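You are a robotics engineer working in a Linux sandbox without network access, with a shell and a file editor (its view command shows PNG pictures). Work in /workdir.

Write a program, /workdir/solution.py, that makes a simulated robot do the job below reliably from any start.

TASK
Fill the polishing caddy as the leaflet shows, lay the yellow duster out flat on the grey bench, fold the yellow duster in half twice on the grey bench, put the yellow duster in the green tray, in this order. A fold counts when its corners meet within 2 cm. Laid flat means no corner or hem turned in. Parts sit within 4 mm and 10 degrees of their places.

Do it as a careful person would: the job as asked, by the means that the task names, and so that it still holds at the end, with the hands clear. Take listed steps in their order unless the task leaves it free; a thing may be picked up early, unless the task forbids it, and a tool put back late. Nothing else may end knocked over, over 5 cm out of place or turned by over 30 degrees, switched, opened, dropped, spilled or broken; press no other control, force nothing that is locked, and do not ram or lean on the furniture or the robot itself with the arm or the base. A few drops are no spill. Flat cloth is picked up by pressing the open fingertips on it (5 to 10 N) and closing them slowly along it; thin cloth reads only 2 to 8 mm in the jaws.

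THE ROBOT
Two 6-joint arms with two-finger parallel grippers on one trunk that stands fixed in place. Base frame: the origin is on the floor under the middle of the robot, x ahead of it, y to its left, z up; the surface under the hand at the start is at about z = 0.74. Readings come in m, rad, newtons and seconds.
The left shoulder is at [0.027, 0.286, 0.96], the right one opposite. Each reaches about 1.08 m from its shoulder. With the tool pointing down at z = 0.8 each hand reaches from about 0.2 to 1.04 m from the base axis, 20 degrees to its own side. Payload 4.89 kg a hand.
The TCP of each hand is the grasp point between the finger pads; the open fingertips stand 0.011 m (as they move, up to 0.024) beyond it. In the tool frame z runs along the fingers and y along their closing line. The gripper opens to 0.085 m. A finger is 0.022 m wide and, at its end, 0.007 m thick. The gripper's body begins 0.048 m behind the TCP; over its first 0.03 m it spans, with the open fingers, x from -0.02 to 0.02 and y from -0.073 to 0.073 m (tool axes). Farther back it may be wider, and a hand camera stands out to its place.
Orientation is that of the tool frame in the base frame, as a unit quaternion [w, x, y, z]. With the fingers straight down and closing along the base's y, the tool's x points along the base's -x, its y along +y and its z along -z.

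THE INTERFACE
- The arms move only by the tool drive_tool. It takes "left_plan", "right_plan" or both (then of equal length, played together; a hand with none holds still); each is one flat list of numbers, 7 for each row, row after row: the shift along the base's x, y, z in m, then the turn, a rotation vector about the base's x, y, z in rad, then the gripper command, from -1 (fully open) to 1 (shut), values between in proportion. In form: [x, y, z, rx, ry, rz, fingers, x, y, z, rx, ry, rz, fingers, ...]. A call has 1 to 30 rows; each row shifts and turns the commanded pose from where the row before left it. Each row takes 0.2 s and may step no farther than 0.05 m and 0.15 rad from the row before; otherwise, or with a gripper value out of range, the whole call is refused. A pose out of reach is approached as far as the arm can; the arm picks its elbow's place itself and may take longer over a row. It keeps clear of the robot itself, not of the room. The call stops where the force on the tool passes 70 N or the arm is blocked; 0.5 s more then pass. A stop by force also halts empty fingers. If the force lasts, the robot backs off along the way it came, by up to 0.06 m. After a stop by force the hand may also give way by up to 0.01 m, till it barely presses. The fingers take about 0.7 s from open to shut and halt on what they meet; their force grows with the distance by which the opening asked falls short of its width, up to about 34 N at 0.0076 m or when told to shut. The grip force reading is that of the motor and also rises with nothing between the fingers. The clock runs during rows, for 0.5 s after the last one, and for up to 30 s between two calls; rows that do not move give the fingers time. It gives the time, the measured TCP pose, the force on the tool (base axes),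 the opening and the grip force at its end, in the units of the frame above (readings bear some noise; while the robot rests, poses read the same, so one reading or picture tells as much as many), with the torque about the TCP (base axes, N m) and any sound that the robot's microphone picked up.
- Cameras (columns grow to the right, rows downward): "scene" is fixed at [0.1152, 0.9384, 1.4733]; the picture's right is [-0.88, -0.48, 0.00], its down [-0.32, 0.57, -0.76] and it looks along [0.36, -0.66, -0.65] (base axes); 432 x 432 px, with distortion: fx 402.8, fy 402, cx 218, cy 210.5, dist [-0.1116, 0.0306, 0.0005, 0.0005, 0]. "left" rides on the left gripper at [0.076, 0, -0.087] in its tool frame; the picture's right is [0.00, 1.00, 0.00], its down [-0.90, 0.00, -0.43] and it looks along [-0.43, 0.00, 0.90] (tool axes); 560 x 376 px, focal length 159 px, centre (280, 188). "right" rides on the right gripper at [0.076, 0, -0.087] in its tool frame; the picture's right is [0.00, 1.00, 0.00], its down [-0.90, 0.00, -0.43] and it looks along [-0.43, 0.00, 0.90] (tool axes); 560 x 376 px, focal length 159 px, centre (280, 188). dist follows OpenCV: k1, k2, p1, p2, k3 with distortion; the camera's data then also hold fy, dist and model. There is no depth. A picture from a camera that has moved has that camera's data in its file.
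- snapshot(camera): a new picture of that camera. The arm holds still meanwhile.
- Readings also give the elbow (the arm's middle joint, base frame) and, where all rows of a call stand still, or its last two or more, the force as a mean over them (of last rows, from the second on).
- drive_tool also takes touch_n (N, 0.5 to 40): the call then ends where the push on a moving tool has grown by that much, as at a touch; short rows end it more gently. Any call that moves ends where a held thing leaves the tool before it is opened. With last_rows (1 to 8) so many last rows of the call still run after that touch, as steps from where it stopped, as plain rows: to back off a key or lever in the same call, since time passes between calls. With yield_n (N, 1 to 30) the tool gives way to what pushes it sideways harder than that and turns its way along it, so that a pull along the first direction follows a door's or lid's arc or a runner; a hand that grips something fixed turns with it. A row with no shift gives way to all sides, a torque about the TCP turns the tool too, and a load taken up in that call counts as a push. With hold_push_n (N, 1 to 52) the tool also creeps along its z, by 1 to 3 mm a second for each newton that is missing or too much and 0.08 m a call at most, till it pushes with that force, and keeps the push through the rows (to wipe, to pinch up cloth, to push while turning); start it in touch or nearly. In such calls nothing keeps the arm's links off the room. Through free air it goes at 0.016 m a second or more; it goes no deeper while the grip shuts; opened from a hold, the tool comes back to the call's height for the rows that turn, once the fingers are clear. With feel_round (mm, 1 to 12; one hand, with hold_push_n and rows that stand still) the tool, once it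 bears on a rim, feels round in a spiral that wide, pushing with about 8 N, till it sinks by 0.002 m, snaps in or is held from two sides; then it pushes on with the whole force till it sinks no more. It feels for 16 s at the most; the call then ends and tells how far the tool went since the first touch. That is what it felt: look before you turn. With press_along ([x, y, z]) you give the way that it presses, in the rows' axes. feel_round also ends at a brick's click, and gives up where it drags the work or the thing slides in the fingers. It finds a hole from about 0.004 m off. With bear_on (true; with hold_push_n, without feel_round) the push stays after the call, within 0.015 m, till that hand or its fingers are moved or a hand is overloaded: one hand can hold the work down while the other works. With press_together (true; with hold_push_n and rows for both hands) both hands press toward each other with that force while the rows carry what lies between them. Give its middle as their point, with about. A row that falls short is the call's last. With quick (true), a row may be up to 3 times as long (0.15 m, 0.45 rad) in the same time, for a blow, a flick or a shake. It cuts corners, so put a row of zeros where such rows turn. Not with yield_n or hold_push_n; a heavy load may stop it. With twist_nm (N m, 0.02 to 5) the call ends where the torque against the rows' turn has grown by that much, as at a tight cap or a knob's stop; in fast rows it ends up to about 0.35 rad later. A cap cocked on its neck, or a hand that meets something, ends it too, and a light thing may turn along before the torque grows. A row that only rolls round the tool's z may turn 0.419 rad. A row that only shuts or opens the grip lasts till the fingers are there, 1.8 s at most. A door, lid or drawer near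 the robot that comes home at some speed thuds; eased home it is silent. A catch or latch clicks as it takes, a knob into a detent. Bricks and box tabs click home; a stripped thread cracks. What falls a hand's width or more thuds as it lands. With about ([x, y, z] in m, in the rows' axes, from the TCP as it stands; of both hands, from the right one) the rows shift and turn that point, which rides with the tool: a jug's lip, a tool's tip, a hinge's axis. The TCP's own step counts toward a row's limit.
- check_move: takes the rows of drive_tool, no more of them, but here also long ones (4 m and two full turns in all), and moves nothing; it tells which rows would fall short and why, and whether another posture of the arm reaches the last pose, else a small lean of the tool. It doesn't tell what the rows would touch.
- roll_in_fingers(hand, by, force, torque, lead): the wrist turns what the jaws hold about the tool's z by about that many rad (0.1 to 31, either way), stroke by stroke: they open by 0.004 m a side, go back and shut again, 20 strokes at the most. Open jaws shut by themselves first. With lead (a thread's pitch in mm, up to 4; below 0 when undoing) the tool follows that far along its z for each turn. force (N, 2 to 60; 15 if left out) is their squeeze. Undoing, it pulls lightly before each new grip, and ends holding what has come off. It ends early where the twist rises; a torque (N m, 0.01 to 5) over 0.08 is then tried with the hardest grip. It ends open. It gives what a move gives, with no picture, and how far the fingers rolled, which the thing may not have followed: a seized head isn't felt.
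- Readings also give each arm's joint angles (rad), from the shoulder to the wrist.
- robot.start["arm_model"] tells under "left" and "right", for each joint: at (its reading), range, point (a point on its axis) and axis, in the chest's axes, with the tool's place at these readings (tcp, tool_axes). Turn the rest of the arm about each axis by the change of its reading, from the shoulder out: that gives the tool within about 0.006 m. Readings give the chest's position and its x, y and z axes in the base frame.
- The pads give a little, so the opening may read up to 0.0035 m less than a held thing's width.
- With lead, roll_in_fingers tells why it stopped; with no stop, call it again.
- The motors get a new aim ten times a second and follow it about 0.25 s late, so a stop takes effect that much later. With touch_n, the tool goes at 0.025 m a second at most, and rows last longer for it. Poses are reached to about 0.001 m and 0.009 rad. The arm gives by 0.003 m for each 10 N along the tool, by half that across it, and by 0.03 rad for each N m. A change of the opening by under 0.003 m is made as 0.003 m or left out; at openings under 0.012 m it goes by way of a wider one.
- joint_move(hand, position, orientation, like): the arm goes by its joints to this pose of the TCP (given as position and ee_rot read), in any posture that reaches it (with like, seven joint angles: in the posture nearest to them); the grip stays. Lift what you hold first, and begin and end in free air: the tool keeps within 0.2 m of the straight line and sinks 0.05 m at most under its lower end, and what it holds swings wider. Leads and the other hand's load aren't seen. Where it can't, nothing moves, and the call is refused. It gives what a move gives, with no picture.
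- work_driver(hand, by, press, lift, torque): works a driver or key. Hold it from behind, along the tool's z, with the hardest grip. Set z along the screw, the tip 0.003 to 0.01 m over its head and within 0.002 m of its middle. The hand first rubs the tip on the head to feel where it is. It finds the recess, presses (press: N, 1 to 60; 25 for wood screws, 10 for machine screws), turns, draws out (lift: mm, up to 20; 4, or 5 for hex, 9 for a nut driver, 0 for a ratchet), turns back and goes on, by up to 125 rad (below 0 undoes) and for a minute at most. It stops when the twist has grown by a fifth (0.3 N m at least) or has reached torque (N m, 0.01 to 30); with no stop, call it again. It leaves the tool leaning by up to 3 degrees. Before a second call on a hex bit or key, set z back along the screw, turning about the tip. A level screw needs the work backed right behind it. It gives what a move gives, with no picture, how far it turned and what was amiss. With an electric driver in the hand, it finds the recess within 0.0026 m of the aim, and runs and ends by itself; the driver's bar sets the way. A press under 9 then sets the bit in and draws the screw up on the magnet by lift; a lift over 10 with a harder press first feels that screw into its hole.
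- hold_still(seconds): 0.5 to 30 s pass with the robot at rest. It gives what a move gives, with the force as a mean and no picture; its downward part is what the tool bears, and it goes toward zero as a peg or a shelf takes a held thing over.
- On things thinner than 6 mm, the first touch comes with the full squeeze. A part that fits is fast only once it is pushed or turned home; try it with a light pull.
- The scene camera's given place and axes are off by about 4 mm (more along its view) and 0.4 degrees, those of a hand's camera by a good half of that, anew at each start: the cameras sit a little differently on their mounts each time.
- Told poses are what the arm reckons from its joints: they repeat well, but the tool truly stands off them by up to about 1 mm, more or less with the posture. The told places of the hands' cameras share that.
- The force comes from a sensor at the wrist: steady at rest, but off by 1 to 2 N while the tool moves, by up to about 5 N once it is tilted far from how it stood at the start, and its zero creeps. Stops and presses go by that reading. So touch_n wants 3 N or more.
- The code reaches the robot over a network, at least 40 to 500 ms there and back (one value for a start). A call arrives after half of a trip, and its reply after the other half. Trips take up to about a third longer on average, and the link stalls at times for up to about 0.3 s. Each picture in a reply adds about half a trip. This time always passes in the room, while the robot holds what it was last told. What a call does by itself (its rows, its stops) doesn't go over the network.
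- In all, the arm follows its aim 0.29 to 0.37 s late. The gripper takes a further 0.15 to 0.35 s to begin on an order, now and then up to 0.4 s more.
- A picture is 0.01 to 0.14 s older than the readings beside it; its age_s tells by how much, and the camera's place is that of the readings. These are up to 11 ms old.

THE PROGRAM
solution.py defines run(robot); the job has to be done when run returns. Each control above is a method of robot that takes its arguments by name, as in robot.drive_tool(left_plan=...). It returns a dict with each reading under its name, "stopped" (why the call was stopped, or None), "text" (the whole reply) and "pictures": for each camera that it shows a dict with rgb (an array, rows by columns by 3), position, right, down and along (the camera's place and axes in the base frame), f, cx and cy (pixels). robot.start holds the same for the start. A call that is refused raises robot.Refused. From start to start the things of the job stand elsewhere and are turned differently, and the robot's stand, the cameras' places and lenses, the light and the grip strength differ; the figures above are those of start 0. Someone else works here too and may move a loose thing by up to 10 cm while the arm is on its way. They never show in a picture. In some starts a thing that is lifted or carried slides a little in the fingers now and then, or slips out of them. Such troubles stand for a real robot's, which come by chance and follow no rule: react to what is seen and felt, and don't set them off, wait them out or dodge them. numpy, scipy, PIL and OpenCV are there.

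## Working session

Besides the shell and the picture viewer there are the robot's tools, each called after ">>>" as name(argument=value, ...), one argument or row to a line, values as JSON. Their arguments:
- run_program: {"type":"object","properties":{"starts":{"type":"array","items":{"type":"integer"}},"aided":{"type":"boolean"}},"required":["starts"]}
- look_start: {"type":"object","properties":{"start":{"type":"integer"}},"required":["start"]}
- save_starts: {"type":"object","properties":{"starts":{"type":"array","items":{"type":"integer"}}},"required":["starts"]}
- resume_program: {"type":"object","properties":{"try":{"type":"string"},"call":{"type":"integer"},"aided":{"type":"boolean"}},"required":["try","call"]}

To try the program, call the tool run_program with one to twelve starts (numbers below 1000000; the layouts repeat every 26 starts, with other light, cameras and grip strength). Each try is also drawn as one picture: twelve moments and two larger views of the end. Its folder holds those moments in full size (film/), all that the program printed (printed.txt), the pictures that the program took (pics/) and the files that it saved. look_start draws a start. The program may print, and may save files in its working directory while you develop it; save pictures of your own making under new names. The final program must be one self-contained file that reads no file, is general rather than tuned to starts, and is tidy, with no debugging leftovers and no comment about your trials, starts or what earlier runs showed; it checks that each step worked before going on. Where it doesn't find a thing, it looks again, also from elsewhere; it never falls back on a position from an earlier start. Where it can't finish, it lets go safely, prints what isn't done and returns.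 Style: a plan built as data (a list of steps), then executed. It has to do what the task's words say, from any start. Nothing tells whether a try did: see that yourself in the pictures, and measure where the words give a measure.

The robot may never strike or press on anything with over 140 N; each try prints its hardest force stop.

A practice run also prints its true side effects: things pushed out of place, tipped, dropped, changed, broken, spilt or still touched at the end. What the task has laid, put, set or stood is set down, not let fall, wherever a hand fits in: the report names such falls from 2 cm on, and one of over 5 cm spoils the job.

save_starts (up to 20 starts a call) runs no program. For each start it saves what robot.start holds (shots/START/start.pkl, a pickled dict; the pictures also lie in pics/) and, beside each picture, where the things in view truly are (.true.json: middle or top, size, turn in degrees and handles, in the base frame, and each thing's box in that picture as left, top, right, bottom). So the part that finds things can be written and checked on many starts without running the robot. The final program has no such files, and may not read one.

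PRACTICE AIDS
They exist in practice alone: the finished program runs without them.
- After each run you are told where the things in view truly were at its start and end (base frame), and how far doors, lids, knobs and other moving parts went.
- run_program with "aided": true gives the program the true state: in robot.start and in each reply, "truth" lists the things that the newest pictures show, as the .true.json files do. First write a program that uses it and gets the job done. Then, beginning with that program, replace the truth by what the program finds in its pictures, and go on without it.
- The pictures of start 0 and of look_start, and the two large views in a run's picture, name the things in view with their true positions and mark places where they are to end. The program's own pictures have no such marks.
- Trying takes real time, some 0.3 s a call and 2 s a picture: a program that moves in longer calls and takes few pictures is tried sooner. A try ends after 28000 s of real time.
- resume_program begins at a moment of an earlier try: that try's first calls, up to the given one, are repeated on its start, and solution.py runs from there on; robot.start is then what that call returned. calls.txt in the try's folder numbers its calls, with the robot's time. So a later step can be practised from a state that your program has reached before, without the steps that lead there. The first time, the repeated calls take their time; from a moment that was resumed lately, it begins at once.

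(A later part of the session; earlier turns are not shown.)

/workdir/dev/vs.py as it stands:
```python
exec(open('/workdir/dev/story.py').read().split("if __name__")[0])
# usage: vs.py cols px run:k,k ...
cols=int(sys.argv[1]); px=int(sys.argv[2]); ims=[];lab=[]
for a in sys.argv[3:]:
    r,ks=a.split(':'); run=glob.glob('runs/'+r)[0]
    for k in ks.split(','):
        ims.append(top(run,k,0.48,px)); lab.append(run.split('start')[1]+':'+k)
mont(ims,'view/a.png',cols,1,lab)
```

View /workdir/view/a.png

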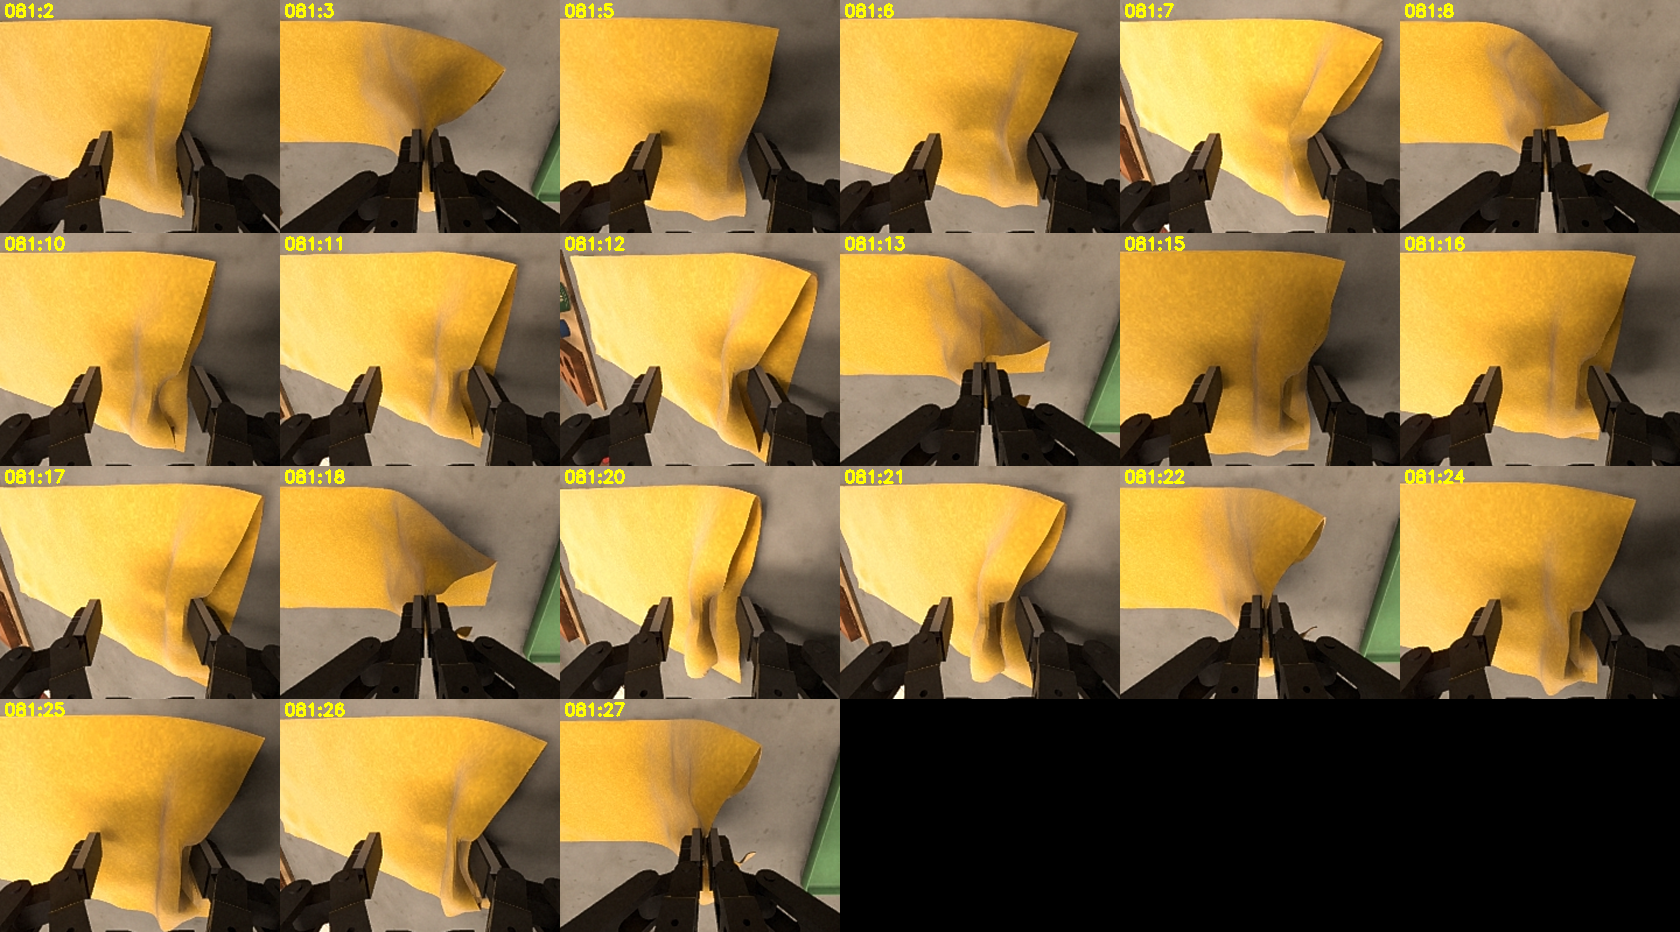

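```bash
cd /workdir; python dev/vs.py 8 200 '078_start30:106,108,110,111,113,114,116,117,119,120,123,124,126,127,129,130' '078_start40:77,79,80,82,83,85,86,88,89,91,92' '078_start31:89,91,100,102,111' '078_start33:88,90,99,101,110' '078_start38:85,87,101'
```

```text
(no output)
```

View /workdir/view/a.png

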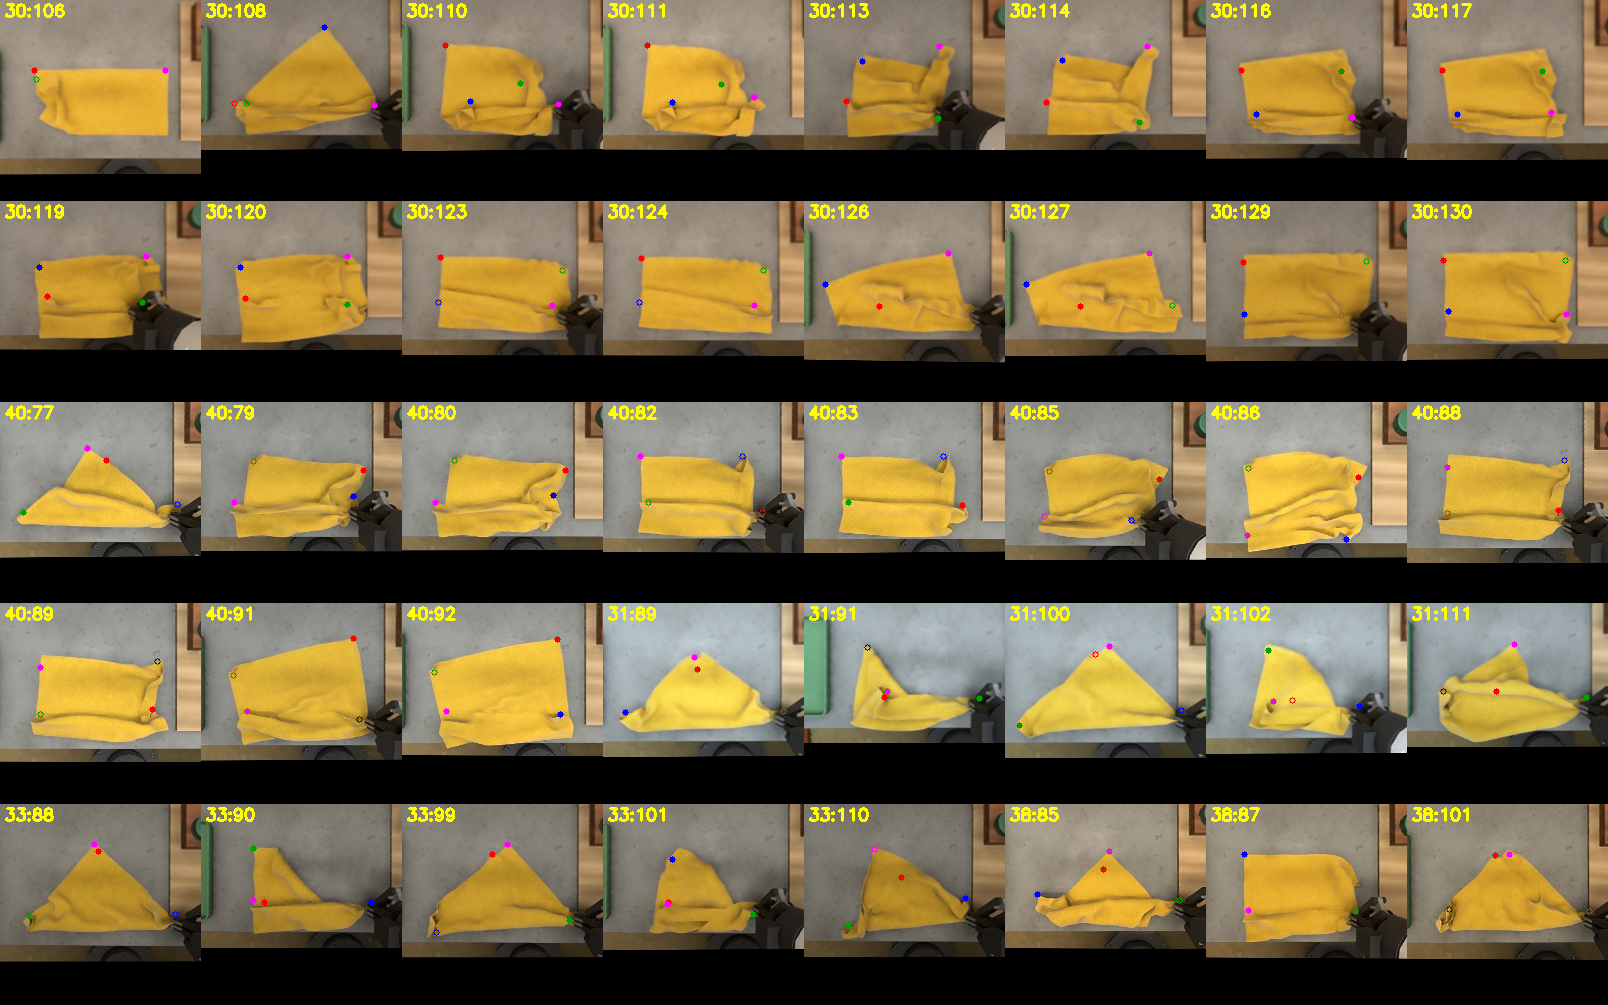

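```bash
cd /workdir; cat src/p2_caddy.py
```

```text
HOVER_Z = 0.9
PARKED = {"left": (0.5, 0.5, 1.05), "right": (0.45, -0.42, 1.05)}


class CaddyWork:
    """Finds the parts, stands up those that have toppled, and puts each into its pocket."""

    def __init__(self, arms):
        self.arms, self.layout = arms, Layout()
        self.seated, self.doubted = set(), set()
        self.overview = None

    def find_caddy(self):
        """Finds the board and the caddy, and learns from the empty pockets how the hands' cameras sit."""
        arms, layout = self.arms, self.layout
        for spot in ((0.58, -0.13), (0.58, 0.1), (0.58, -0.35), (0.68, -0.13)):
            arms.move("left", (PARKED["left"], DOWN, FULL_GAP))
            view = arms.look_down_on("right", np.array(spot), 1.1, gap=FULL_GAP)
            if layout.find_board(view) and layout.find_caddy(view) and self.calibrate("right") and self.calibrate("left"):
                return
        raise Trouble("the caddy was not found")

    def calibrate(self, hand):
        arms, layout = self.arms, self.layout
        reach = layout.caddy.centre - SHOULDERS[hand]
        spot = SHOULDERS[hand] + unit(reach) * min(np.linalg.norm(reach), 0.81)
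        arms.mount[hand] = np.zeros(6)
        views = [arms.look_down_on(hand, spot, z, yaw)
                 for yaw, z in ((-1.57, 0.98), (-1.57, HOVER_Z), (0, HOVER_Z), (1.57, HOVER_Z), (1.57, 0.98))]
        arms.move(hand, (PARKED[hand] if hand == "left" else at(spot - (0.2, 0.3), 1.05), DOWN))
        mount, caddy, sights = find_mount(views, layout.caddy)
        if sights >= 12:
            arms.mount[hand] = mount
            layout.caddy = caddy if hand == "right" else layout.caddy
        return sights >= 12

    def survey(self, wide=False):
        """Looks over the board from three sides and finds every part."""
        layout = self.layout
        self.arms.rise("right", HOVER_Z)
        side, back, far = (0.22, -0.06, 0.3) if wide else (0.13, -0.12, 0.2)
        views = [self.arms.look_down_on("right", layout.board.centre + offset, z, gap=FULL_GAP)
                 for offset, z in (((-0.04, 0), 1.07), ((back, side), 1.0), ((back, -side), 1.0))]
        self.overview = views[0]
        layout.find_board(views[0])
        layout.find_caddy(views[0])
        layout.poses = {part: self.home(part) for part in self.seated}
        for part in PLAINEST_FIRST:
            if part not in self.seated:
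                pose = layout.search(part, views, layout.board.centre + [(-0.23, -0.4), (far, 0.36)])
                if pose.fit > 0.1:
                    layout.poses[part] = pose

    def examine(self, pose):
        """The pose of a part from close by: from above, and from both ends if it lies."""
        way = 0.5 * math.pi if pose.standing() else bearing(pose.axis)
        spots = [pose.centre[:2] + heading(way) * step for step in (-0.14, 0, 0.14)]
        views = [self.arms.look_down_on("right", spot, HOVER_Z, wrap(way + math.pi / 2, math.pi), FULL_GAP)
                 for spot in spots if np.linalg.norm(spot - SHOULDERS["right"]) < 0.83]
        seen = self.layout.search(pose.part, views, pose.centre[:2] + [(-0.03,), (0.03,)], 1.0) if views else pose
        if seen.fit < 0.05:
            raise Trouble("it is no longer where it was seen")
        return seen

    def home(self, part):
        return Pose(part, at(self.layout.caddy.place(part.pocket), POCKET_Z + part.height / 2))

    def obstacles(self, part):
        caddy = self.layout.caddy
        top = caddy.place(Grid(-caddy.size / 2, caddy.size / 2, 0.008).xy.reshape(-1, 2))
        others = [pose.points() for other, pose in self.layout.poses.items() if other is not part]
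        return np.vstack([np.c_[top, np.full(len(top), CADDY_Z)], *others])

    def fill(self, part):
        """Works on a part until it is seen in its pocket."""
        wide = False
        for _ in range(12):
            self.survey(wide)
            wide = part not in self.layout.poses and not wide
            if part not in self.layout.poses:
                continue
            try:
                if self.advance(self.layout.poses[part]):
                    self.seated.add(part)
                    return
            except Trouble as trouble:
                print(f"{part.name}: {trouble}; trying again")
                self.doubted.add(part)
                self.let_go(part)
        raise Trouble(f"the {part.name} is not in its pocket")

    def check(self):
        """Looks at every pocket once more, and fills again those whose part is no longer seated."""
        self.survey()
        for part in [part for part in PLAINEST_FIRST if not self.is_seated(part)]:
            self.seated.discard(part)
            self.fill(part)

    def advance(self, pose):
        """Takes the next step that a part needs; True once it is seated."""
        part, layout = pose.part, self.layout
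        if np.linalg.norm(pose.centre[:2] - self.home(part).centre[:2]) < 0.012 and self.is_seated(part):
            return True
        if part in self.doubted or pose.axis[2] < 0.96:
            pose = self.examine(pose)
        astride = 0.004 < layout.board.outside(pose.along(part.height)) < part.radius + 0.008
        if astride or pose.axis[2] < 0.96:
            self.shift(pose)
            return False
        gap = 2 * part.radius + 0.016
        yaw, room = self.roomiest_yaw(pose, gap)
        near = [p for other, p in layout.poses.items() if other not in (part, BRUSH, *self.seated)]
        if room < 0.002 and near:
            self.shift(min(near, key=lambda p: np.linalg.norm(p.along(p.part.height) - pose.centre - 0.06 * UP)))
            return False
        pocket = self.sight_pocket(part, HOVER_Z)
        self.insert(self.take(pose, yaw, gap), pocket)
        return self.is_seated(part)

    def roomiest_yaw(self, pose, gap):
        """The turn of the hand that leaves most room round a standing part, and that room."""
        place = pose.centre + UP * (pose.part.grip - pose.part.height / 2 + tip_reach(2 * pose.part.radius))
        points = self.obstacles(pose.part)
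        points = np.vstack([points[points[:, 2] > place[2] - 0.02], UP * 9])
        yaws = np.arange(-1.8, 2.4, 0.13)
        room = np.array([clearance(place, tool(yaw), hand_boxes(gap), points) for yaw in yaws])
        best = np.argmax(room.clip(None, 0.016) - 0.001 * np.abs(yaws - 1.57))
        return yaws[best], room[best]

    def carrying_height(self, pose, place, axes, goal, turned):
        """The lowest height of the TCP at which the hand can carry a part straight across."""
        load = (pose.points() - place) @ axes
        boxes = np.concatenate([hand_boxes(2 * pose.part.radius), [[load.min(0), load.max(0)]]])
        points = self.obstacles(pose.part)
        shares = np.linspace(0, 1, 25)
        steps = list(zip(place + np.outer(shares, goal - place), between(axes, turned, shares).as_matrix() @ axes))
        for z in np.arange(max(place[2], goal[2]) + 0.025, 0.96, 0.012):
            if all(clearance(at(p, z), a, boxes, points) > 0.012 and lowest(at(p, z), a, boxes) > BOARD_Z + 0.018
                   for p, a in steps):
                return z
        return 0.96

    def grip(self, hand, part, place, gap):
        """Lowers the open hand round a part and shuts it."""
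        arms = self.arms
        arms.move(hand, (at(place, arms.place(hand)[2]), None, gap), (place + 0.035 * UP,))
        if not arms.go(hand, (place,), touch_n=5):
            raise Trouble("the fingers met something")
        arms.go(hand, (None, None, 0.0), (None,))
        if abs(arms.gap(hand) - 2 * part.radius) > 0.005:
            arms.go(hand, (None, None, gap), (None,))
            raise Trouble("the fingers did not close on it")

    def take(self, pose, yaw, gap):
        """Grips a standing part by its top; gives its exact pose."""
        part = pose.part
        view = self.arms.look_down_on("right", pose.centre, HOVER_Z, yaw, gap)
        ground = float(self.layout.ground(pose.centre))
        if ground == CADDY_Z and pose.along(0)[2] < (CADDY_Z + POCKET_Z) / 2:
            ground = POCKET_Z
        centre, share = find_circle(view, pose.centre, part.rims + (0, ground), 0.007)
        if share < 0.45:
            raise Trouble("its outline is not clear")
        self.grip("right", part, at(centre, ground + part.grip + tip_reach(2 * part.radius)), gap)
        return Pose(part, at(centre, ground + part.height / 2))

    def sight_pocket(self, part, z):
        for reach in (0.006, 0.012, 0.012):
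            view = self.arms.look_down_on("right", self.layout.caddy.place(part.pocket), z, math.pi / 2)
            centre, share = find_pocket(view, self.layout.caddy, part, reach)
            if share > 0.7:
                return centre
            self.layout.find_caddy(self.arms.look_down_on("right", self.layout.board.centre, 1.07))
        raise Trouble("its pocket is not to be seen")

    def insert(self, pose, pocket):
        """Carries the part just gripped to its pocket and sets it in; where it stays on the rim, aims once more."""
        arms, part = self.arms, pose.part
        place, axes = arms.place("right"), arms.axes("right")
        foot = (pose.along(0) - place) @ axes * (1, 0, 1)
        gap = 2 * part.radius + 0.01
        turned = tool(self.roomiest_yaw(self.home(part), gap)[0])
        z = self.carrying_height(pose, place, axes, at(pocket, POCKET_Z + foot[2]), turned)

        def over(height):
            return (at(pocket, height) - arms.axes("right") @ foot,)

        def depth():
            return CADDY_Z - (arms.place("right") + arms.axes("right") @ foot)[2]

        arms.move("right", (at(place, z),))
        for _ in range(2):
            arms.move("right", (at(pocket, z), turned), (at(pocket, min(z, CADDY_Z + 0.018 + foot[2])),))
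            for height in (CADDY_Z + 0.005, POCKET_Z - 0.006):
                arms.go("right", over(height), touch_n=4)
            if depth() < 0.01 and arms.gap("right") > 0.01:
                arms.go("right", (None,), (None,), (None,), hold_push_n=8, feel_round=4)
            if abs(depth()) > 0.003 or arms.gap("right") < 0.01:
                arms.go("right", (None, None, gap), (None,))
                arms.rise("right", HOVER_Z)
                return
            z = 0.875 + foot[2]
            arms.rise("right", z)
            pocket = self.sight_pocket(part, z)
        raise Trouble("it did not sink into its pocket")

    def is_seated(self, part):
        home = self.home(part)
        view = self.arms.look_down_on("right", home.centre, HOVER_Z, yaw_of(self.arms.axes("right")))
        centre, share = find_circle(view, home.centre, part.rims + (0, POCKET_Z), 0.008)
        signs = np.vstack([view.match(paint) for paint in part.paints])
        shown, area = part.support(view, signs, at(centre, home.centre[2])[None], UP, part.fine)
        return share > 0.45 and shown[0] > 0.4 * area[0] and np.linalg.norm(centre - home.centre[:2]) < 0.006

    def free_spots(self, part, near, radius):
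        """Level, empty spots on the board and beside it, the nearest first."""
        layout, view = self.layout, self.overview
        grid = Grid(layout.board.centre - (0.2, 0.36), layout.board.centre + (0.14, 0.28), 0.005)
        plain = view.sample(np.maximum(view.match("bench"), view.match("board")), grid.points(BOARD_Z))
        room = ndimage.distance_transform_edt(np.pad(cv2.blur(plain, (3, 3)) > 0.3, 1))[1:-1, 1:-1] * grid.cell
        spots = grid.xy[::4, ::4][room[::4, ::4] > radius + 0.018]
        apart = np.linalg.norm(spots[:, None] - self.obstacles(part)[::3, :2], axis=-1).min(1) > radius + 0.035
        edge = layout.board.outside(spots)
        spots = spots[apart & ((edge < -radius - 0.005) | (edge > radius + 0.025))]
        cost = (np.linalg.norm(spots - near[:2], axis=1) + 0.1 * (layout.board.outside(spots) > 0)
                + 2 * (layout.board.centre[0] - 0.1 - spots[:, 0]).clip(0))
        return spots[np.argsort(cost)]

    def holds(self, pose):
        """Ways to hold a part for moving it: (hand, its axes, the turns it may then make), the best first."""
        if pose.standing():
            yield "right", tool(self.roomiest_yaw(pose, 2 * pose.part.radius + 0.026)[0]), [np.eye(3)]
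            return
        way = bearing(pose.axis)
        hands = HANDS if pose.axis[1] > 0.3 and pose.centre[1] > -0.05 else ("right",)
        for hand, (yaw, pitch) in itertools.product(hands, ((way, -0.85), (way, -0.65), (wrap(way + math.pi), 0.65))):
            if abs(yaw) < 2.6:
                aims = sorted((0, 0.8, -0.8, 1.57, -1.57, 2.4, -2.4), key=lambda aim: abs(aim - yaw))
                yield hand, tool(yaw, pitch), [turn(UP, aim - yaw) @ upright_to(pose.axis).T for aim in aims]
        yield "right", tool(wrap(way, math.pi)), [turn(UP, wrap(-math.pi / 2 - way))]

    def shift(self, pose):
        """Sets a part down on a free spot: upright if the hand has room for that, else better placed for it."""
        part, arms, ground = pose.part, self.arms, self.layout.ground
        gap = min(2 * part.radius + 0.026, FULL_GAP)
        shut, opened = hand_boxes(2 * part.radius), hand_boxes(gap)
        points = self.obstacles(part)
        held = pose.along(part.height * 0.55)
        for hand, axes, turns in self.holds(pose):
            place = held - axes[:, 2] * (tip_reach(2 * part.radius) - 0.008)
            raised = max(0, ground(held) + 0.002 - lowest(place, axes, shut))
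            place = place + raised * UP
            approach = [(at(place, 0.95), axes), (place,)]
            if raised > 0.008 or clearance(place, axes, opened, points) < 0.002 or not arms.reaches({hand: approach}):
                continue
            radius = part.radius if (turns[0] @ pose.axis)[2] > 0.8 else max(part.radius, part.height / 2)
            for spot, spin in itertools.product(self.free_spots(part, held, radius)[:30], turns):
                turned, below = spin @ axes, ((pose.points() - pose.centre) @ spin[2]).min()
                goal = at(spot, ground(spot) - below) + spin @ (place - pose.centre)
                if (abs(yaw_of(turned)) < 2.6 and clearance(goal, turned, opened, points) > 0.012
                        and lowest(goal, turned, opened) > ground(spot) + 0.002):
                    z = self.carrying_height(pose, place, axes, goal, turned)
                    across = [(at(place, z),), (at(goal, z), turned), (goal + 0.02 * UP,)]
                    if arms.reaches({hand: approach + across + [(goal,)]}):
                        if hand == "left":
                            arms.move("right", (PARKED["right"], DOWN))
                        arms.move(hand, (*approach[0], gap))
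                        self.grip(hand, part, place, gap)
                        arms.move(hand, *across)
                        self.set_down(hand, goal[2], gap)
                        return
        raise Trouble("there is no room to move it")

    def set_down(self, hand, z, gap):
        arms = self.arms
        arms.go(hand, (at(arms.place(hand), z - 0.015),), touch_n=3)
        arms.go(hand, (None, None, gap), (None,))
        self.withdraw(hand)

    def withdraw(self, hand):
        self.arms.rise(hand, 0.95)
        self.arms.go(hand, (PARKED[hand] if hand == "left" else None, tool(yaw_of(self.arms.axes(hand))), FULL_GAP))

    def raise_hands(self):
        for hand in HANDS:
            self.withdraw(hand)

    def let_go(self, part):
        """Puts down whatever a hand still holds, and raises both hands."""
        arms = self.arms
        for hand in HANDS:
            if arms.asked[hand] == 0 and arms.gap(hand) > 0.01:
                arms.rise(hand, 0.95)
                spots = self.free_spots(part, arms.place(hand), 0.03)
                spot = spots[0] if len(spots) else self.layout.board.centre - (0, 0.22)
                arms.go(hand, (at(spot, 0.95),), (at(spot, 0.86),))
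                self.set_down(hand, 0.77, min(2 * part.radius + 0.02, FULL_GAP))
            self.withdraw(hand)
```

```bash
cd /workdir; grep -n -B12 -A14 -m1 "fell short" runs/078_start29/log.txt | cut -c1-260; echo; grep -v "^#" runs/078_start38/log.txt | sed -n 1,75p | cut -c1-110 | tr '\n' ';'; echo; grep -c . runs/078_start38/calls.txt; grep "^#" runs/078_start38/log.txt | awk '{n=substr($1,2); if (n-p>25) print p,n,$2,$3; p=n}'
```

```text
31-#31 t= real=78 snapshot {'camera': 'right'}  snap014
32-   > advance ('steel wool', [0.577, 0.061, 0.762], [-0.03, 1.0, -0.03], 0.45)
33-   > examine ('steel wool', [0.577, 0.061, 0.762], [-0.03, 1.0, -0.03], 0.45)
34-#32 t=63.1 real=106 drive_tool {'right_plan': 5} right:p=[0.6567, -0.0783, 0.8993] F=[-0.4, -0.2, 0.2] gap=0.0852 gf=0.0
35-#33 t= real=108 snapshot {'camera': 'right'}  snap015
36-#34 t=64.8 real=110 drive_tool {'right_plan': 3} right:p=[0.653, 0.0628, 0.9002] F=[-0.3, -0.3, -0.5] gap=0.0852 gf=0.0
37-#35 t= real=111 snapshot {'camera': 'right'}  snap016
38-#36 t=67.5 real=114 drive_tool {'right_plan': 3} right:p=[0.6507, 0.2024, 0.8998] F=[-0.4, -0.2, 0.2] gap=0.0852 gf=0.0
39-#37 t= real=116 snapshot {'camera': 'right'}  snap017
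40-   < examine [0.577, 0.061, 0.762] 0.47
41-   > shift ('steel wool', [0.577, 0.061, 0.762], [-0.06, 1.0, -0.01], 0.47)
42-#43 t=73.7 real=128 drive_tool {'right_plan': 13} right:p=[0.6059, 0.1273, 0.9277] F=[-0.8, -2.0, 1.2] gap=0.068 gf=0.0
43:   !! shift  the right hand fell short of its aim
44-   !! advance  the right hand fell short of its aim
45-   > let_go steel wool
46-#44 t=75.5 real=130 drive_tool {'left_plan': 1} left:p=[0.4997, 0.5003, 1.0495] F=[0.2, -0.2, 0.3] gap=0.0852 gf=0.0
47-#45 t=76.5 real=133 drive_tool {'right_plan': 1} right:p=[0.6049, 0.1259, 0.9384] F=[-1.0, -1.6, 1.1] gap=0.068 gf=0.0
48-#46 t=78.4 real=135 drive_tool {'right_plan': 4} right:p=[0.6046, 0.1256, 0.9383] F=[-0.8, 0.3, -0.5] gap=0.0852 gf=0.0
49-#47 t=80.9 real=139 drive_tool {'right_plan': 7} right:p=[0.6426, -0.1292, 1.0707] F=[-0.4, -0.1, -0.5] gap=0.0852 gf=0.1
50-#48 t= real=141 snapshot {'camera': 'right'}  snap018
51-#49 t=83.0 real=144 drive_tool {'right_plan': 4} right:p=[0.562, 0.0019, 0.9997] F=[0.1, 0.1, -0.2] gap=0.0852 gf=0.0
52-#50 t= real=145 snapshot {'camera': 'right'}  snap019
53-#51 t=85.3 real=148 drive_tool {'right_plan': 6} right:p=[0.5625, -0.2599, 0.9998] F=[-0.4, 0.0, -0.2] gap=0.0852 gf=0.0
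54-#52 t= real=149 snapshot {'camera': 'right'}  snap020
55-   > advance ('steel wool', [0.577, 0.06, 0.763], [-0.01, 1.0, -0.05], 0.42)
56-   > examine ('steel wool', [0.577, 0.06, 0.763], [-0.01, 1.0, -0.05], 0.42)
57-#53 t=94.9 real=168 drive_tool {'right_plan': 5} right:p=[0.6555, -0.0794, 0.9005] F=[-0.4, -0.4, -0.3] gap=0.0852 gf=0.0

   > advance ('steel wool', [0.492, -0.141, 0.773], [-0.02, -0.0, 1.0], 0.3);   > take ('steel wool', [0.492, -0.141, 0.773], [-0.02, -0.0, 1.0], 0.3);   < take [0.493, -0.14, 0.773] 1.0;   > insert ('steel wool', [0.493, -0.14, 0.773], [0.0, 0.0, 1.0], 1.0);   > is_seated steel wool;   < is_seated True;   < advance True;   > advance ('wax tin', [0.479, -0.22, 0.767], [-0.16, 0.0, 0.99], 0.67);   > shift ('wax tin', [0.479, -0.22, 0.767], [-0.16, 0.0, 0.99], 0.67);   < advance False;   > advance ('wax tin', [0.532, -0.121, 0.767], [-0.01, 0.0, 1.0], 0.6);   > take ('wax tin', [0.532, -0.121, 0.767], [-0.01, 0.0, 1.0], 0.6);   < take [0.531, -0.121, 0.767] 1.0;   > insert ('wax tin', [0.531, -0.121, 0.767], [0.0, 0.0, 1.0], 1.0);   > is_seated wax tin;   < is_seated True;   < advance True;   > advance ('cream pot', [0.605, -0.212, 0.771], [-0.01, -0.0, 1.0], 0.52);   > take ('cream pot', [0.605, -0.212, 0.771], [-0.01, -0.0, 1.0], 0.52);   < take [0.604, -0.211, 0.77] 1.0;   > insert ('cream pot', [0.604, -0.211, 0.77], [0.0, 0.0, 1.0], 1.0);   > is_seated cream pot;   < is_seated True;   < advance True;   > advance ('red pot', [0.629, -0.084, 0.77], [-0.09, -0.0, 1.0], 0.45);   > take ('red pot', [0.629, -0.084, 0.77], [-0.09, -0.0, 1.0], 0.45);   < take [0.627, -0.084, 0.77] 1.0;   > insert ('red pot', [0.627, -0.084, 0.77], [0.0, 0.0, 1.0], 1.0);   > is_seated red pot;   < is_seated True;   < advance True;   > advance ('brush', [0.61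, -0.16, 0.802], [-0.01, -0.0, 1.0], 0.37);   > take ('brush', [0.61, -0.16, 0.802], [-0.01, -0.0, 1.0], 0.37);   < take [0.61, -0.161, 0.801] 1.0;   > insert ('brush', [0.61, -0.161, 0.801], [0.0, 0.0, 1.0], 1.0);   > is_seated brush;   < is_seated True;   < advance True;   > advance ('oil bottle', [0.504, 0.02, 0.794], [0.01, -0.01, 1.0], 0.36);   > take ('oil bottle', [0.504, 0.02, 0.794], [0.01, -0.01, 1.0], 0.36);   < take [0.504, 0.019, 0.795] 1.0;   > insert ('oil bottle', [0.504, 0.019, 0.795], [0.0, 0.0, 1.0], 1.0);   > is_seated oil bottle;   < is_seated True;   < advance True;   > advance ('polish bottle', [0.58, 0.126, 0.76], [-0.01, 1.0, -0.0], 0.59);   > examine ('polish bottle', [0.58, 0.126, 0.76], [-0.01, 1.0, -0.0], 0.59);   < examine [0.58, 0.126, 0.76] 0.64;   > shift ('polish bottle', [0.58, 0.126, 0.76], [-0.03, 1.0, 0.01], 0.64);   < advance False;   > advance ('polish bottle', [0.574, 0.019, 0.799], [0.0, 0.02, 1.0], 0.42);   > take ('polish bottle', [0.574, 0.019, 0.799], [0.0, 0.02, 1.0], 0.42);   < take [0.575, 0.019, 0.798] 1.0;   > insert ('polish bottle', [0.575, 0.019, 0.798], [0.0, 0.0, 1.0], 1.0);   > is_seated polish bottle;   < is_seated True;   < advance True;   > check;   > is_seated polish bottle;   < is_seated True;   > is_seated oil bottle;   < is_seated True;   > is_seated wax tin;   < is_seated True;   > is_seated red pot;   < is_seated True;   > is_seated cream pot;   < is_seated True;   > is_seated steel wool;   < is_seated True;   > is_seated brush;   < is_seated True;   > find_space;   origin [0.4438, 0.2443];   > find_tray;
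1007
178 759 t=495.5 real=1550
```

```bash
cd /workdir; grep -v "^#" runs/078_start29/log.txt | sed -n 1,48p | cut -c1-100 | tr '\n' ';'; echo; grep -n -A9 "> shift" runs/078_start29/log.txt | grep "drive_tool" | cut -c1-200 | head -30; sed -n 36,46p runs/078_start29/calls.txt | cut -c1-200; grep -n "^#17[0-9]\|^#759\|^#76[0-5]" runs/078_start38/log.txt | cut -c1-170; sed -n '179,182p;400,402p' runs/078_start38/calls.txt | cut -c1-220
```

```text
   > advance ('steel wool', [0.577, 0.061, 0.762], [-0.03, 1.0, -0.03], 0.45);   > examine ('steel wool', [0.577, 0.061, 0.762], [-0.03, 1.0, -0.03], 0.45);   < examine [0.577, 0.061, 0.762] 0.47;   > shift ('steel wool', [0.577, 0.061, 0.762], [-0.06, 1.0, -0.01], 0.47);   !! shift  the right hand fell short of its aim;   !! advance  the right hand fell short of its aim;   > let_go steel wool;   > advance ('steel wool', [0.577, 0.06, 0.763], [-0.01, 1.0, -0.05], 0.42);   > examine ('steel wool', [0.577, 0.06, 0.763], [-0.01, 1.0, -0.05], 0.42);   < examine [0.577, 0.061, 0.762] 0.48;   > shift ('steel wool', [0.577, 0.061, 0.762], [-0.06, 1.0, -0.01], 0.48);   !! shift  the fingers did not close on it;   !! advance  the fingers did not close on it;   > let_go steel wool;   > advance ('steel wool', [0.664, 0.028, 0.762], [1.0, -0.07, 0.02], 0.4);   > examine ('steel wool', [0.664, 0.028, 0.762], [1.0, -0.07, 0.02], 0.4);   < examine [0.663, 0.029, 0.763] 0.48;   > shift ('steel wool', [0.663, 0.029, 0.763], [1.0, 0.0, 0.04], 0.48);   !! shift  there is no room to move it;   !! advance  there is no room to move it;   > let_go steel wool;   > advance ('steel wool', [0.664, 0.028, 0.762], [1.0, -0.06, 0.02], 0.38);   > examine ('steel wool', [0.664, 0.028, 0.762], [1.0, -0.06, 0.02], 0.38);   < examine [0.662, 0.029, 0.763] 0.48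;   > shift ('steel wool', [0.662, 0.029, 0.763], [1.0, -0.0, 0.01], 0.48);   !! shift  there is no room to move it;   !! advance  there is no room to move it;   > let_go steel wool;   > advance ('steel wool', [0.665, 0.028, 0.762], [1.0, -0.06, 0.03], 0.39);   > examine ('steel wool', [0.665, 0.028, 0.762], [1.0, -0.06, 0.03], 0.39);   < examine [0.662, 0.029, 0.763] 0.48;   > shift ('steel wool', [0.662, 0.029, 0.763], [1.0, -0.01, 0.0], 0.48);   !! shift  there is no room to move it;   !! advance  there is no room to move it;   > let_go steel wool;   > advance ('steel wool', [0.664, 0.029, 0.762], [1.0, -0.06, -0.01], 0.39);   > examine ('steel wool', [0.664, 0.029, 0.762], [1.0, -0.06, -0.01], 0.39);   < examine [0.662, 0.028, 0.762] 0.48;   > shift ('steel wool', [0.662, 0.028, 0.762], [1.0, -0.0, 0.01], 0.48);   !! shift  there is no room to move it;   !! advance  there is no room to move it;   > let_go steel wool;   > advance ('steel wool', [0.665, 0.028, 0.761], [1.0, -0.08, 0.01], 0.39);   > examine ('steel wool', [0.665, 0.028, 0.761], [1.0, -0.08, 0.01], 0.39);   < examine [0.663, 0.029, 0.762] 0.47;   > shift ('steel wool', [0.663, 0.029, 0.762], [1.0, 0.01, 0.02], 0.47);   !! shift  there is no room to move it;   !! advance  there is no room to move it;
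42-#43 t=73.7 real=128 drive_tool {'right_plan': 13} right:p=[0.6059, 0.1273, 0.9277] F=[-0.8, -2.0, 1.2] gap=0.068 gf=0.0
46-#44 t=75.5 real=130 drive_tool {'left_plan': 1} left:p=[0.4997, 0.5003, 1.0495] F=[0.2, -0.2, 0.3] gap=0.0852 gf=0.0
47-#45 t=76.5 real=133 drive_tool {'right_plan': 1} right:p=[0.6049, 0.1259, 0.9384] F=[-1.0, -1.6, 1.1] gap=0.068 gf=0.0
48-#46 t=78.4 real=135 drive_tool {'right_plan': 4} right:p=[0.6046, 0.1256, 0.9383] F=[-0.8, 0.3, -0.5] gap=0.0852 gf=0.0
49-#47 t=80.9 real=139 drive_tool {'right_plan': 7} right:p=[0.6426, -0.1292, 1.0707] F=[-0.4, -0.1, -0.5] gap=0.0852 gf=0.1
65-#65 t=105.6 real=190 drive_tool {'right_plan': 13} right:p=[0.5777, 0.0731, 0.9494] F=[-0.5, -2.2, 2.1] gap=0.068 gf=0.1
66-#66 t=107.2 real=193 drive_tool {'right_plan': 4} right:p=[0.5759, 0.0722, 0.8095] F=[-0.3, -1.3, 2.2] gap=0.0684 gf=0.1
67-#67 t=109.5 real=196 drive_tool {'right_plan': 1, 'touch_n': 5} right:p=[0.576, 0.0718, 0.7726] F=[-0.2, -1.6, 1.6] gap=0.068 gf=0.2
68-#68 t=111.8 real=198 drive_tool {'right_plan': 2} right:p=[0.576, 0.0719, 0.7727] F=[-0.4, -1.5, 1.4] gap=0.0 gf=33.9
69-#69 t=113.8 real=201 drive_tool {'right_plan': 2} right:p=[0.576, 0.0719, 0.7727] F=[-0.3, -1.7, 1.6] gap=0.068 gf=0.1
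73-#70 t=114.8 real=202 drive_tool {'left_plan': 1} left:p=[0.4995, 0.5002, 1.0499] F=[0.1, -0.3, -0.2] gap=0.0852 gf=0.0
93-#83 t=140.9 real=244 drive_tool {'left_plan': 1} left:p=[0.5004, 0.5004, 1.0494] F=[0.2, -0.3, 0.0] gap=0.0852 gf=0.1
94-#84 t=142.1 real=245 drive_tool {'right_plan': 2} right:p=[0.6686, 0.1038, 0.95] F=[-0.7, -0.5, -0.5] gap=0.0848 gf=0.0
95-#85 t=143.1 real=246 drive_tool {'right_plan': 1} right:p=[0.6686, 0.1038, 0.9499] F=[-0.4, -0.2, -0.4] gap=0.0848 gf=0.0
96-#86 t=146.2 real=249 drive_tool {'right_plan': 11} right:p=[0.6418, -0.1296, 1.0698] F=[-0.4, -0.4, -0.4] gap=0.0848 gf=0.0
98-#88 t=148.1 real=253 drive_tool {'right_plan': 4} right:p=[0.5631, 0.0012, 0.9998] F=[-0.1, -1.0, 0.0] gap=0.0848 gf=0.0
113-#96 t=163.7 real=277 drive_tool {'left_plan': 1} left:p=[0.4999, 0.5001, 1.0496] F=[0.1, -0.3, 0.0] gap=0.0852 gf=0.1
114-#97 t=164.8 real=279 drive_tool {'right_plan': 2} right:p=[0.6692, 0.1033, 0.9505] F=[0.5, 0.0, -0.5] gap=0.0848 gf=0.1
115-#98 t=165.9 real=280 drive_tool {'right_plan': 1} right:p=[0.6692, 0.1034, 0.9506] F=[0.2, -0.2, -0.4] gap=0.0848 gf=0.0
116-#99 t=168.9 real=283 drive_tool {'right_plan': 11} right:p=[0.6413, -0.1293, 1.0703] F=[-0.2, 0.3, -0.7] gap=0.0848 gf=0.1
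118-#101 t=170.8 real=287 drive_tool {'right_plan': 4} right:p=[0.5627, -0.0001, 0.9996] F=[0.3, -0.4, -0.2] gap=0.0848 gf=0.0
133-#109 t=187.9 real=312 drive_tool {'left_plan': 1} left:p=[0.5, 0.5, 1.0507] F=[0.0, -0.1, 0.3] gap=0.0852 gf=0.0
134-#110 t=189.9 real=314 drive_tool {'right_plan': 2} right:p=[0.6691, 0.1034, 0.9502] F=[-0.4, 0.2, -0.4] gap=0.0848 gf=0.0
135-#111 t=190.9 real=314 drive_tool {'right_plan': 1} right:p=[0.6691, 0.1035, 0.9503] F=[-0.2, 0.1, -0.4] gap=0.0848 gf=0.0
136-#112 t=194.0 real=317 drive_tool {'right_plan': 11} right:p=[0.6425, -0.13, 1.0692] F=[-0.3, 0.1, -0.7] gap=0.0848 gf=0.0
138-#114 t=195.9 real=321 drive_tool {'right_plan': 4} right:p=[0.5627, -0.0001, 1.0001] F=[-0.3, 0.0, 0.0] gap=0.0848 gf=0.0
153-#122 t=213.0 real=354 drive_tool {'left_plan': 1} left:p=[0.5001, 0.5, 1.0505] F=[0.5, 0.0, 0.8] gap=0.0852 gf=0.0
154-#123 t=214.2 real=356 drive_tool {'right_plan': 2} right:p=[0.6683, 0.1051, 0.9497] F=[-0.5, 0.1, -0.4] gap=0.0848 gf=0.1
155-#124 t=215.4 real=358 drive_tool {'right_plan': 1} right:p=[0.6684, 0.1052, 0.9499] F=[-0.4, -0.1, -0.3] gap=0.0848 gf=0.1
156-#125 t=219.3 real=364 drive_tool {'right_plan': 11} right:p=[0.6433, -0.1292, 1.07] F=[-0.8, -0.4, 0.1] gap=0.0848 gf=0.0
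36 67.5 s drive_tool
37 67.7 s snapshot
38 69.2 s check_move
39 69.4 s check_move
40 69.7 s check_move
41 69.9 s check_move
42 70.1 s check_move
43 73.7 s drive_tool
44 75.5 s drive_tool
45 76.5 s drive_tool
46 78.4 s drive_tool
213:#170 t= real=545 snapshot {'camera': 'right'}  snap051
214:#171 t=304.0 real=548 drive_tool {'right_plan': 4} right:p=[0.6092, 0.0493, 1.0001] F=[-0.2, -0.2, 0.4] gap=0.0851 gf=0.0
215:#172 t= real=549 snapshot {'camera': 'right'}  snap052
216:#173 t=306.5 real=553 drive_tool {'right_plan': 6} right:p=[0.6103, -0.211, 1.0005] F=[-0.4, -0.1, 0.7] gap=0.0851 gf=0.0
217:#174 t= real=555 snapshot {'camera': 'right'}  snap053
220:#175 t=310.9 real=562 drive_tool {'right_plan': 5} right:p=[0.6573, -0.0121, 0.8994] F=[-0.1, -0.1, 0.7] gap=0.0851 gf=0.1
221:#176 t= real=563 snapshot {'camera': 'right'}  snap054
222:#177 t=312.8 real=566 drive_tool {'right_plan': 3} right:p=[0.6561, 0.1276, 0.9002] F=[-0.3, 0.2, 0.5] gap=0.0851 gf=0.1
223:#178 t= real=568 snapshot {'camera': 'right'}  snap055
226:#759 t=495.5 real=1550 drive_tool {'right_plan': 13} right:p=[0.5798, 0.1384, 0.9502] F=[2.6, -0.8, 0.4] gap=0.0642 gf=0.1
227:#760 t=497.2 real=1553 drive_tool {'right_plan': 4} right:p=[0.5803, 0.1404, 0.8066] F=[2.2, -1.3, 0.4] gap=0.0642 gf=0.0
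228:#761 t=499.5 real=1556 drive_tool {'right_plan': 1, 'touch_n': 5} right:p=[0.5794, 0.1393, 0.772] F=[2.3, -1.0, 0.8] gap=0.0642 gf=0.1
229:#762 t=501.6 real=1559 drive_tool {'right_plan': 2} right:p=[0.5794, 0.1394, 0.7722] F=[2.8, -1.0, 1.0] gap=0.0372 gf=34.8
230:#763 t=505.5 real=1568 drive_tool {'right_plan': 15} right:p=[0.5753, 0.0057, 0.8323] F=[-1.7, 0.0, -2.0] gap=0.0372 gf=34.3
231:#764 t=507.6 real=1573 drive_tool {'right_plan': 1, 'touch_n': 3} right:p=[0.5752, 0.0065, 0.8109] F=[-1.3, -0.4, -1.4] gap=0.0372 gf=34.9 STOP stopped in row 1 (righ
232:#765 t=509.9 real=1578 drive_tool {'right_plan': 2} right:p=[0.5751, 0.0065, 0.8109] F=[-1.5, -0.5, -1.3] gap=0.0642 gf=0.1
179 314.4 s check_move
180 314.7 s check_move
181 315.1 s check_move
182 315.4 s check_move
400 382.7 s check_move
401 383.0 s check_move
402 383.3 s check_move
```

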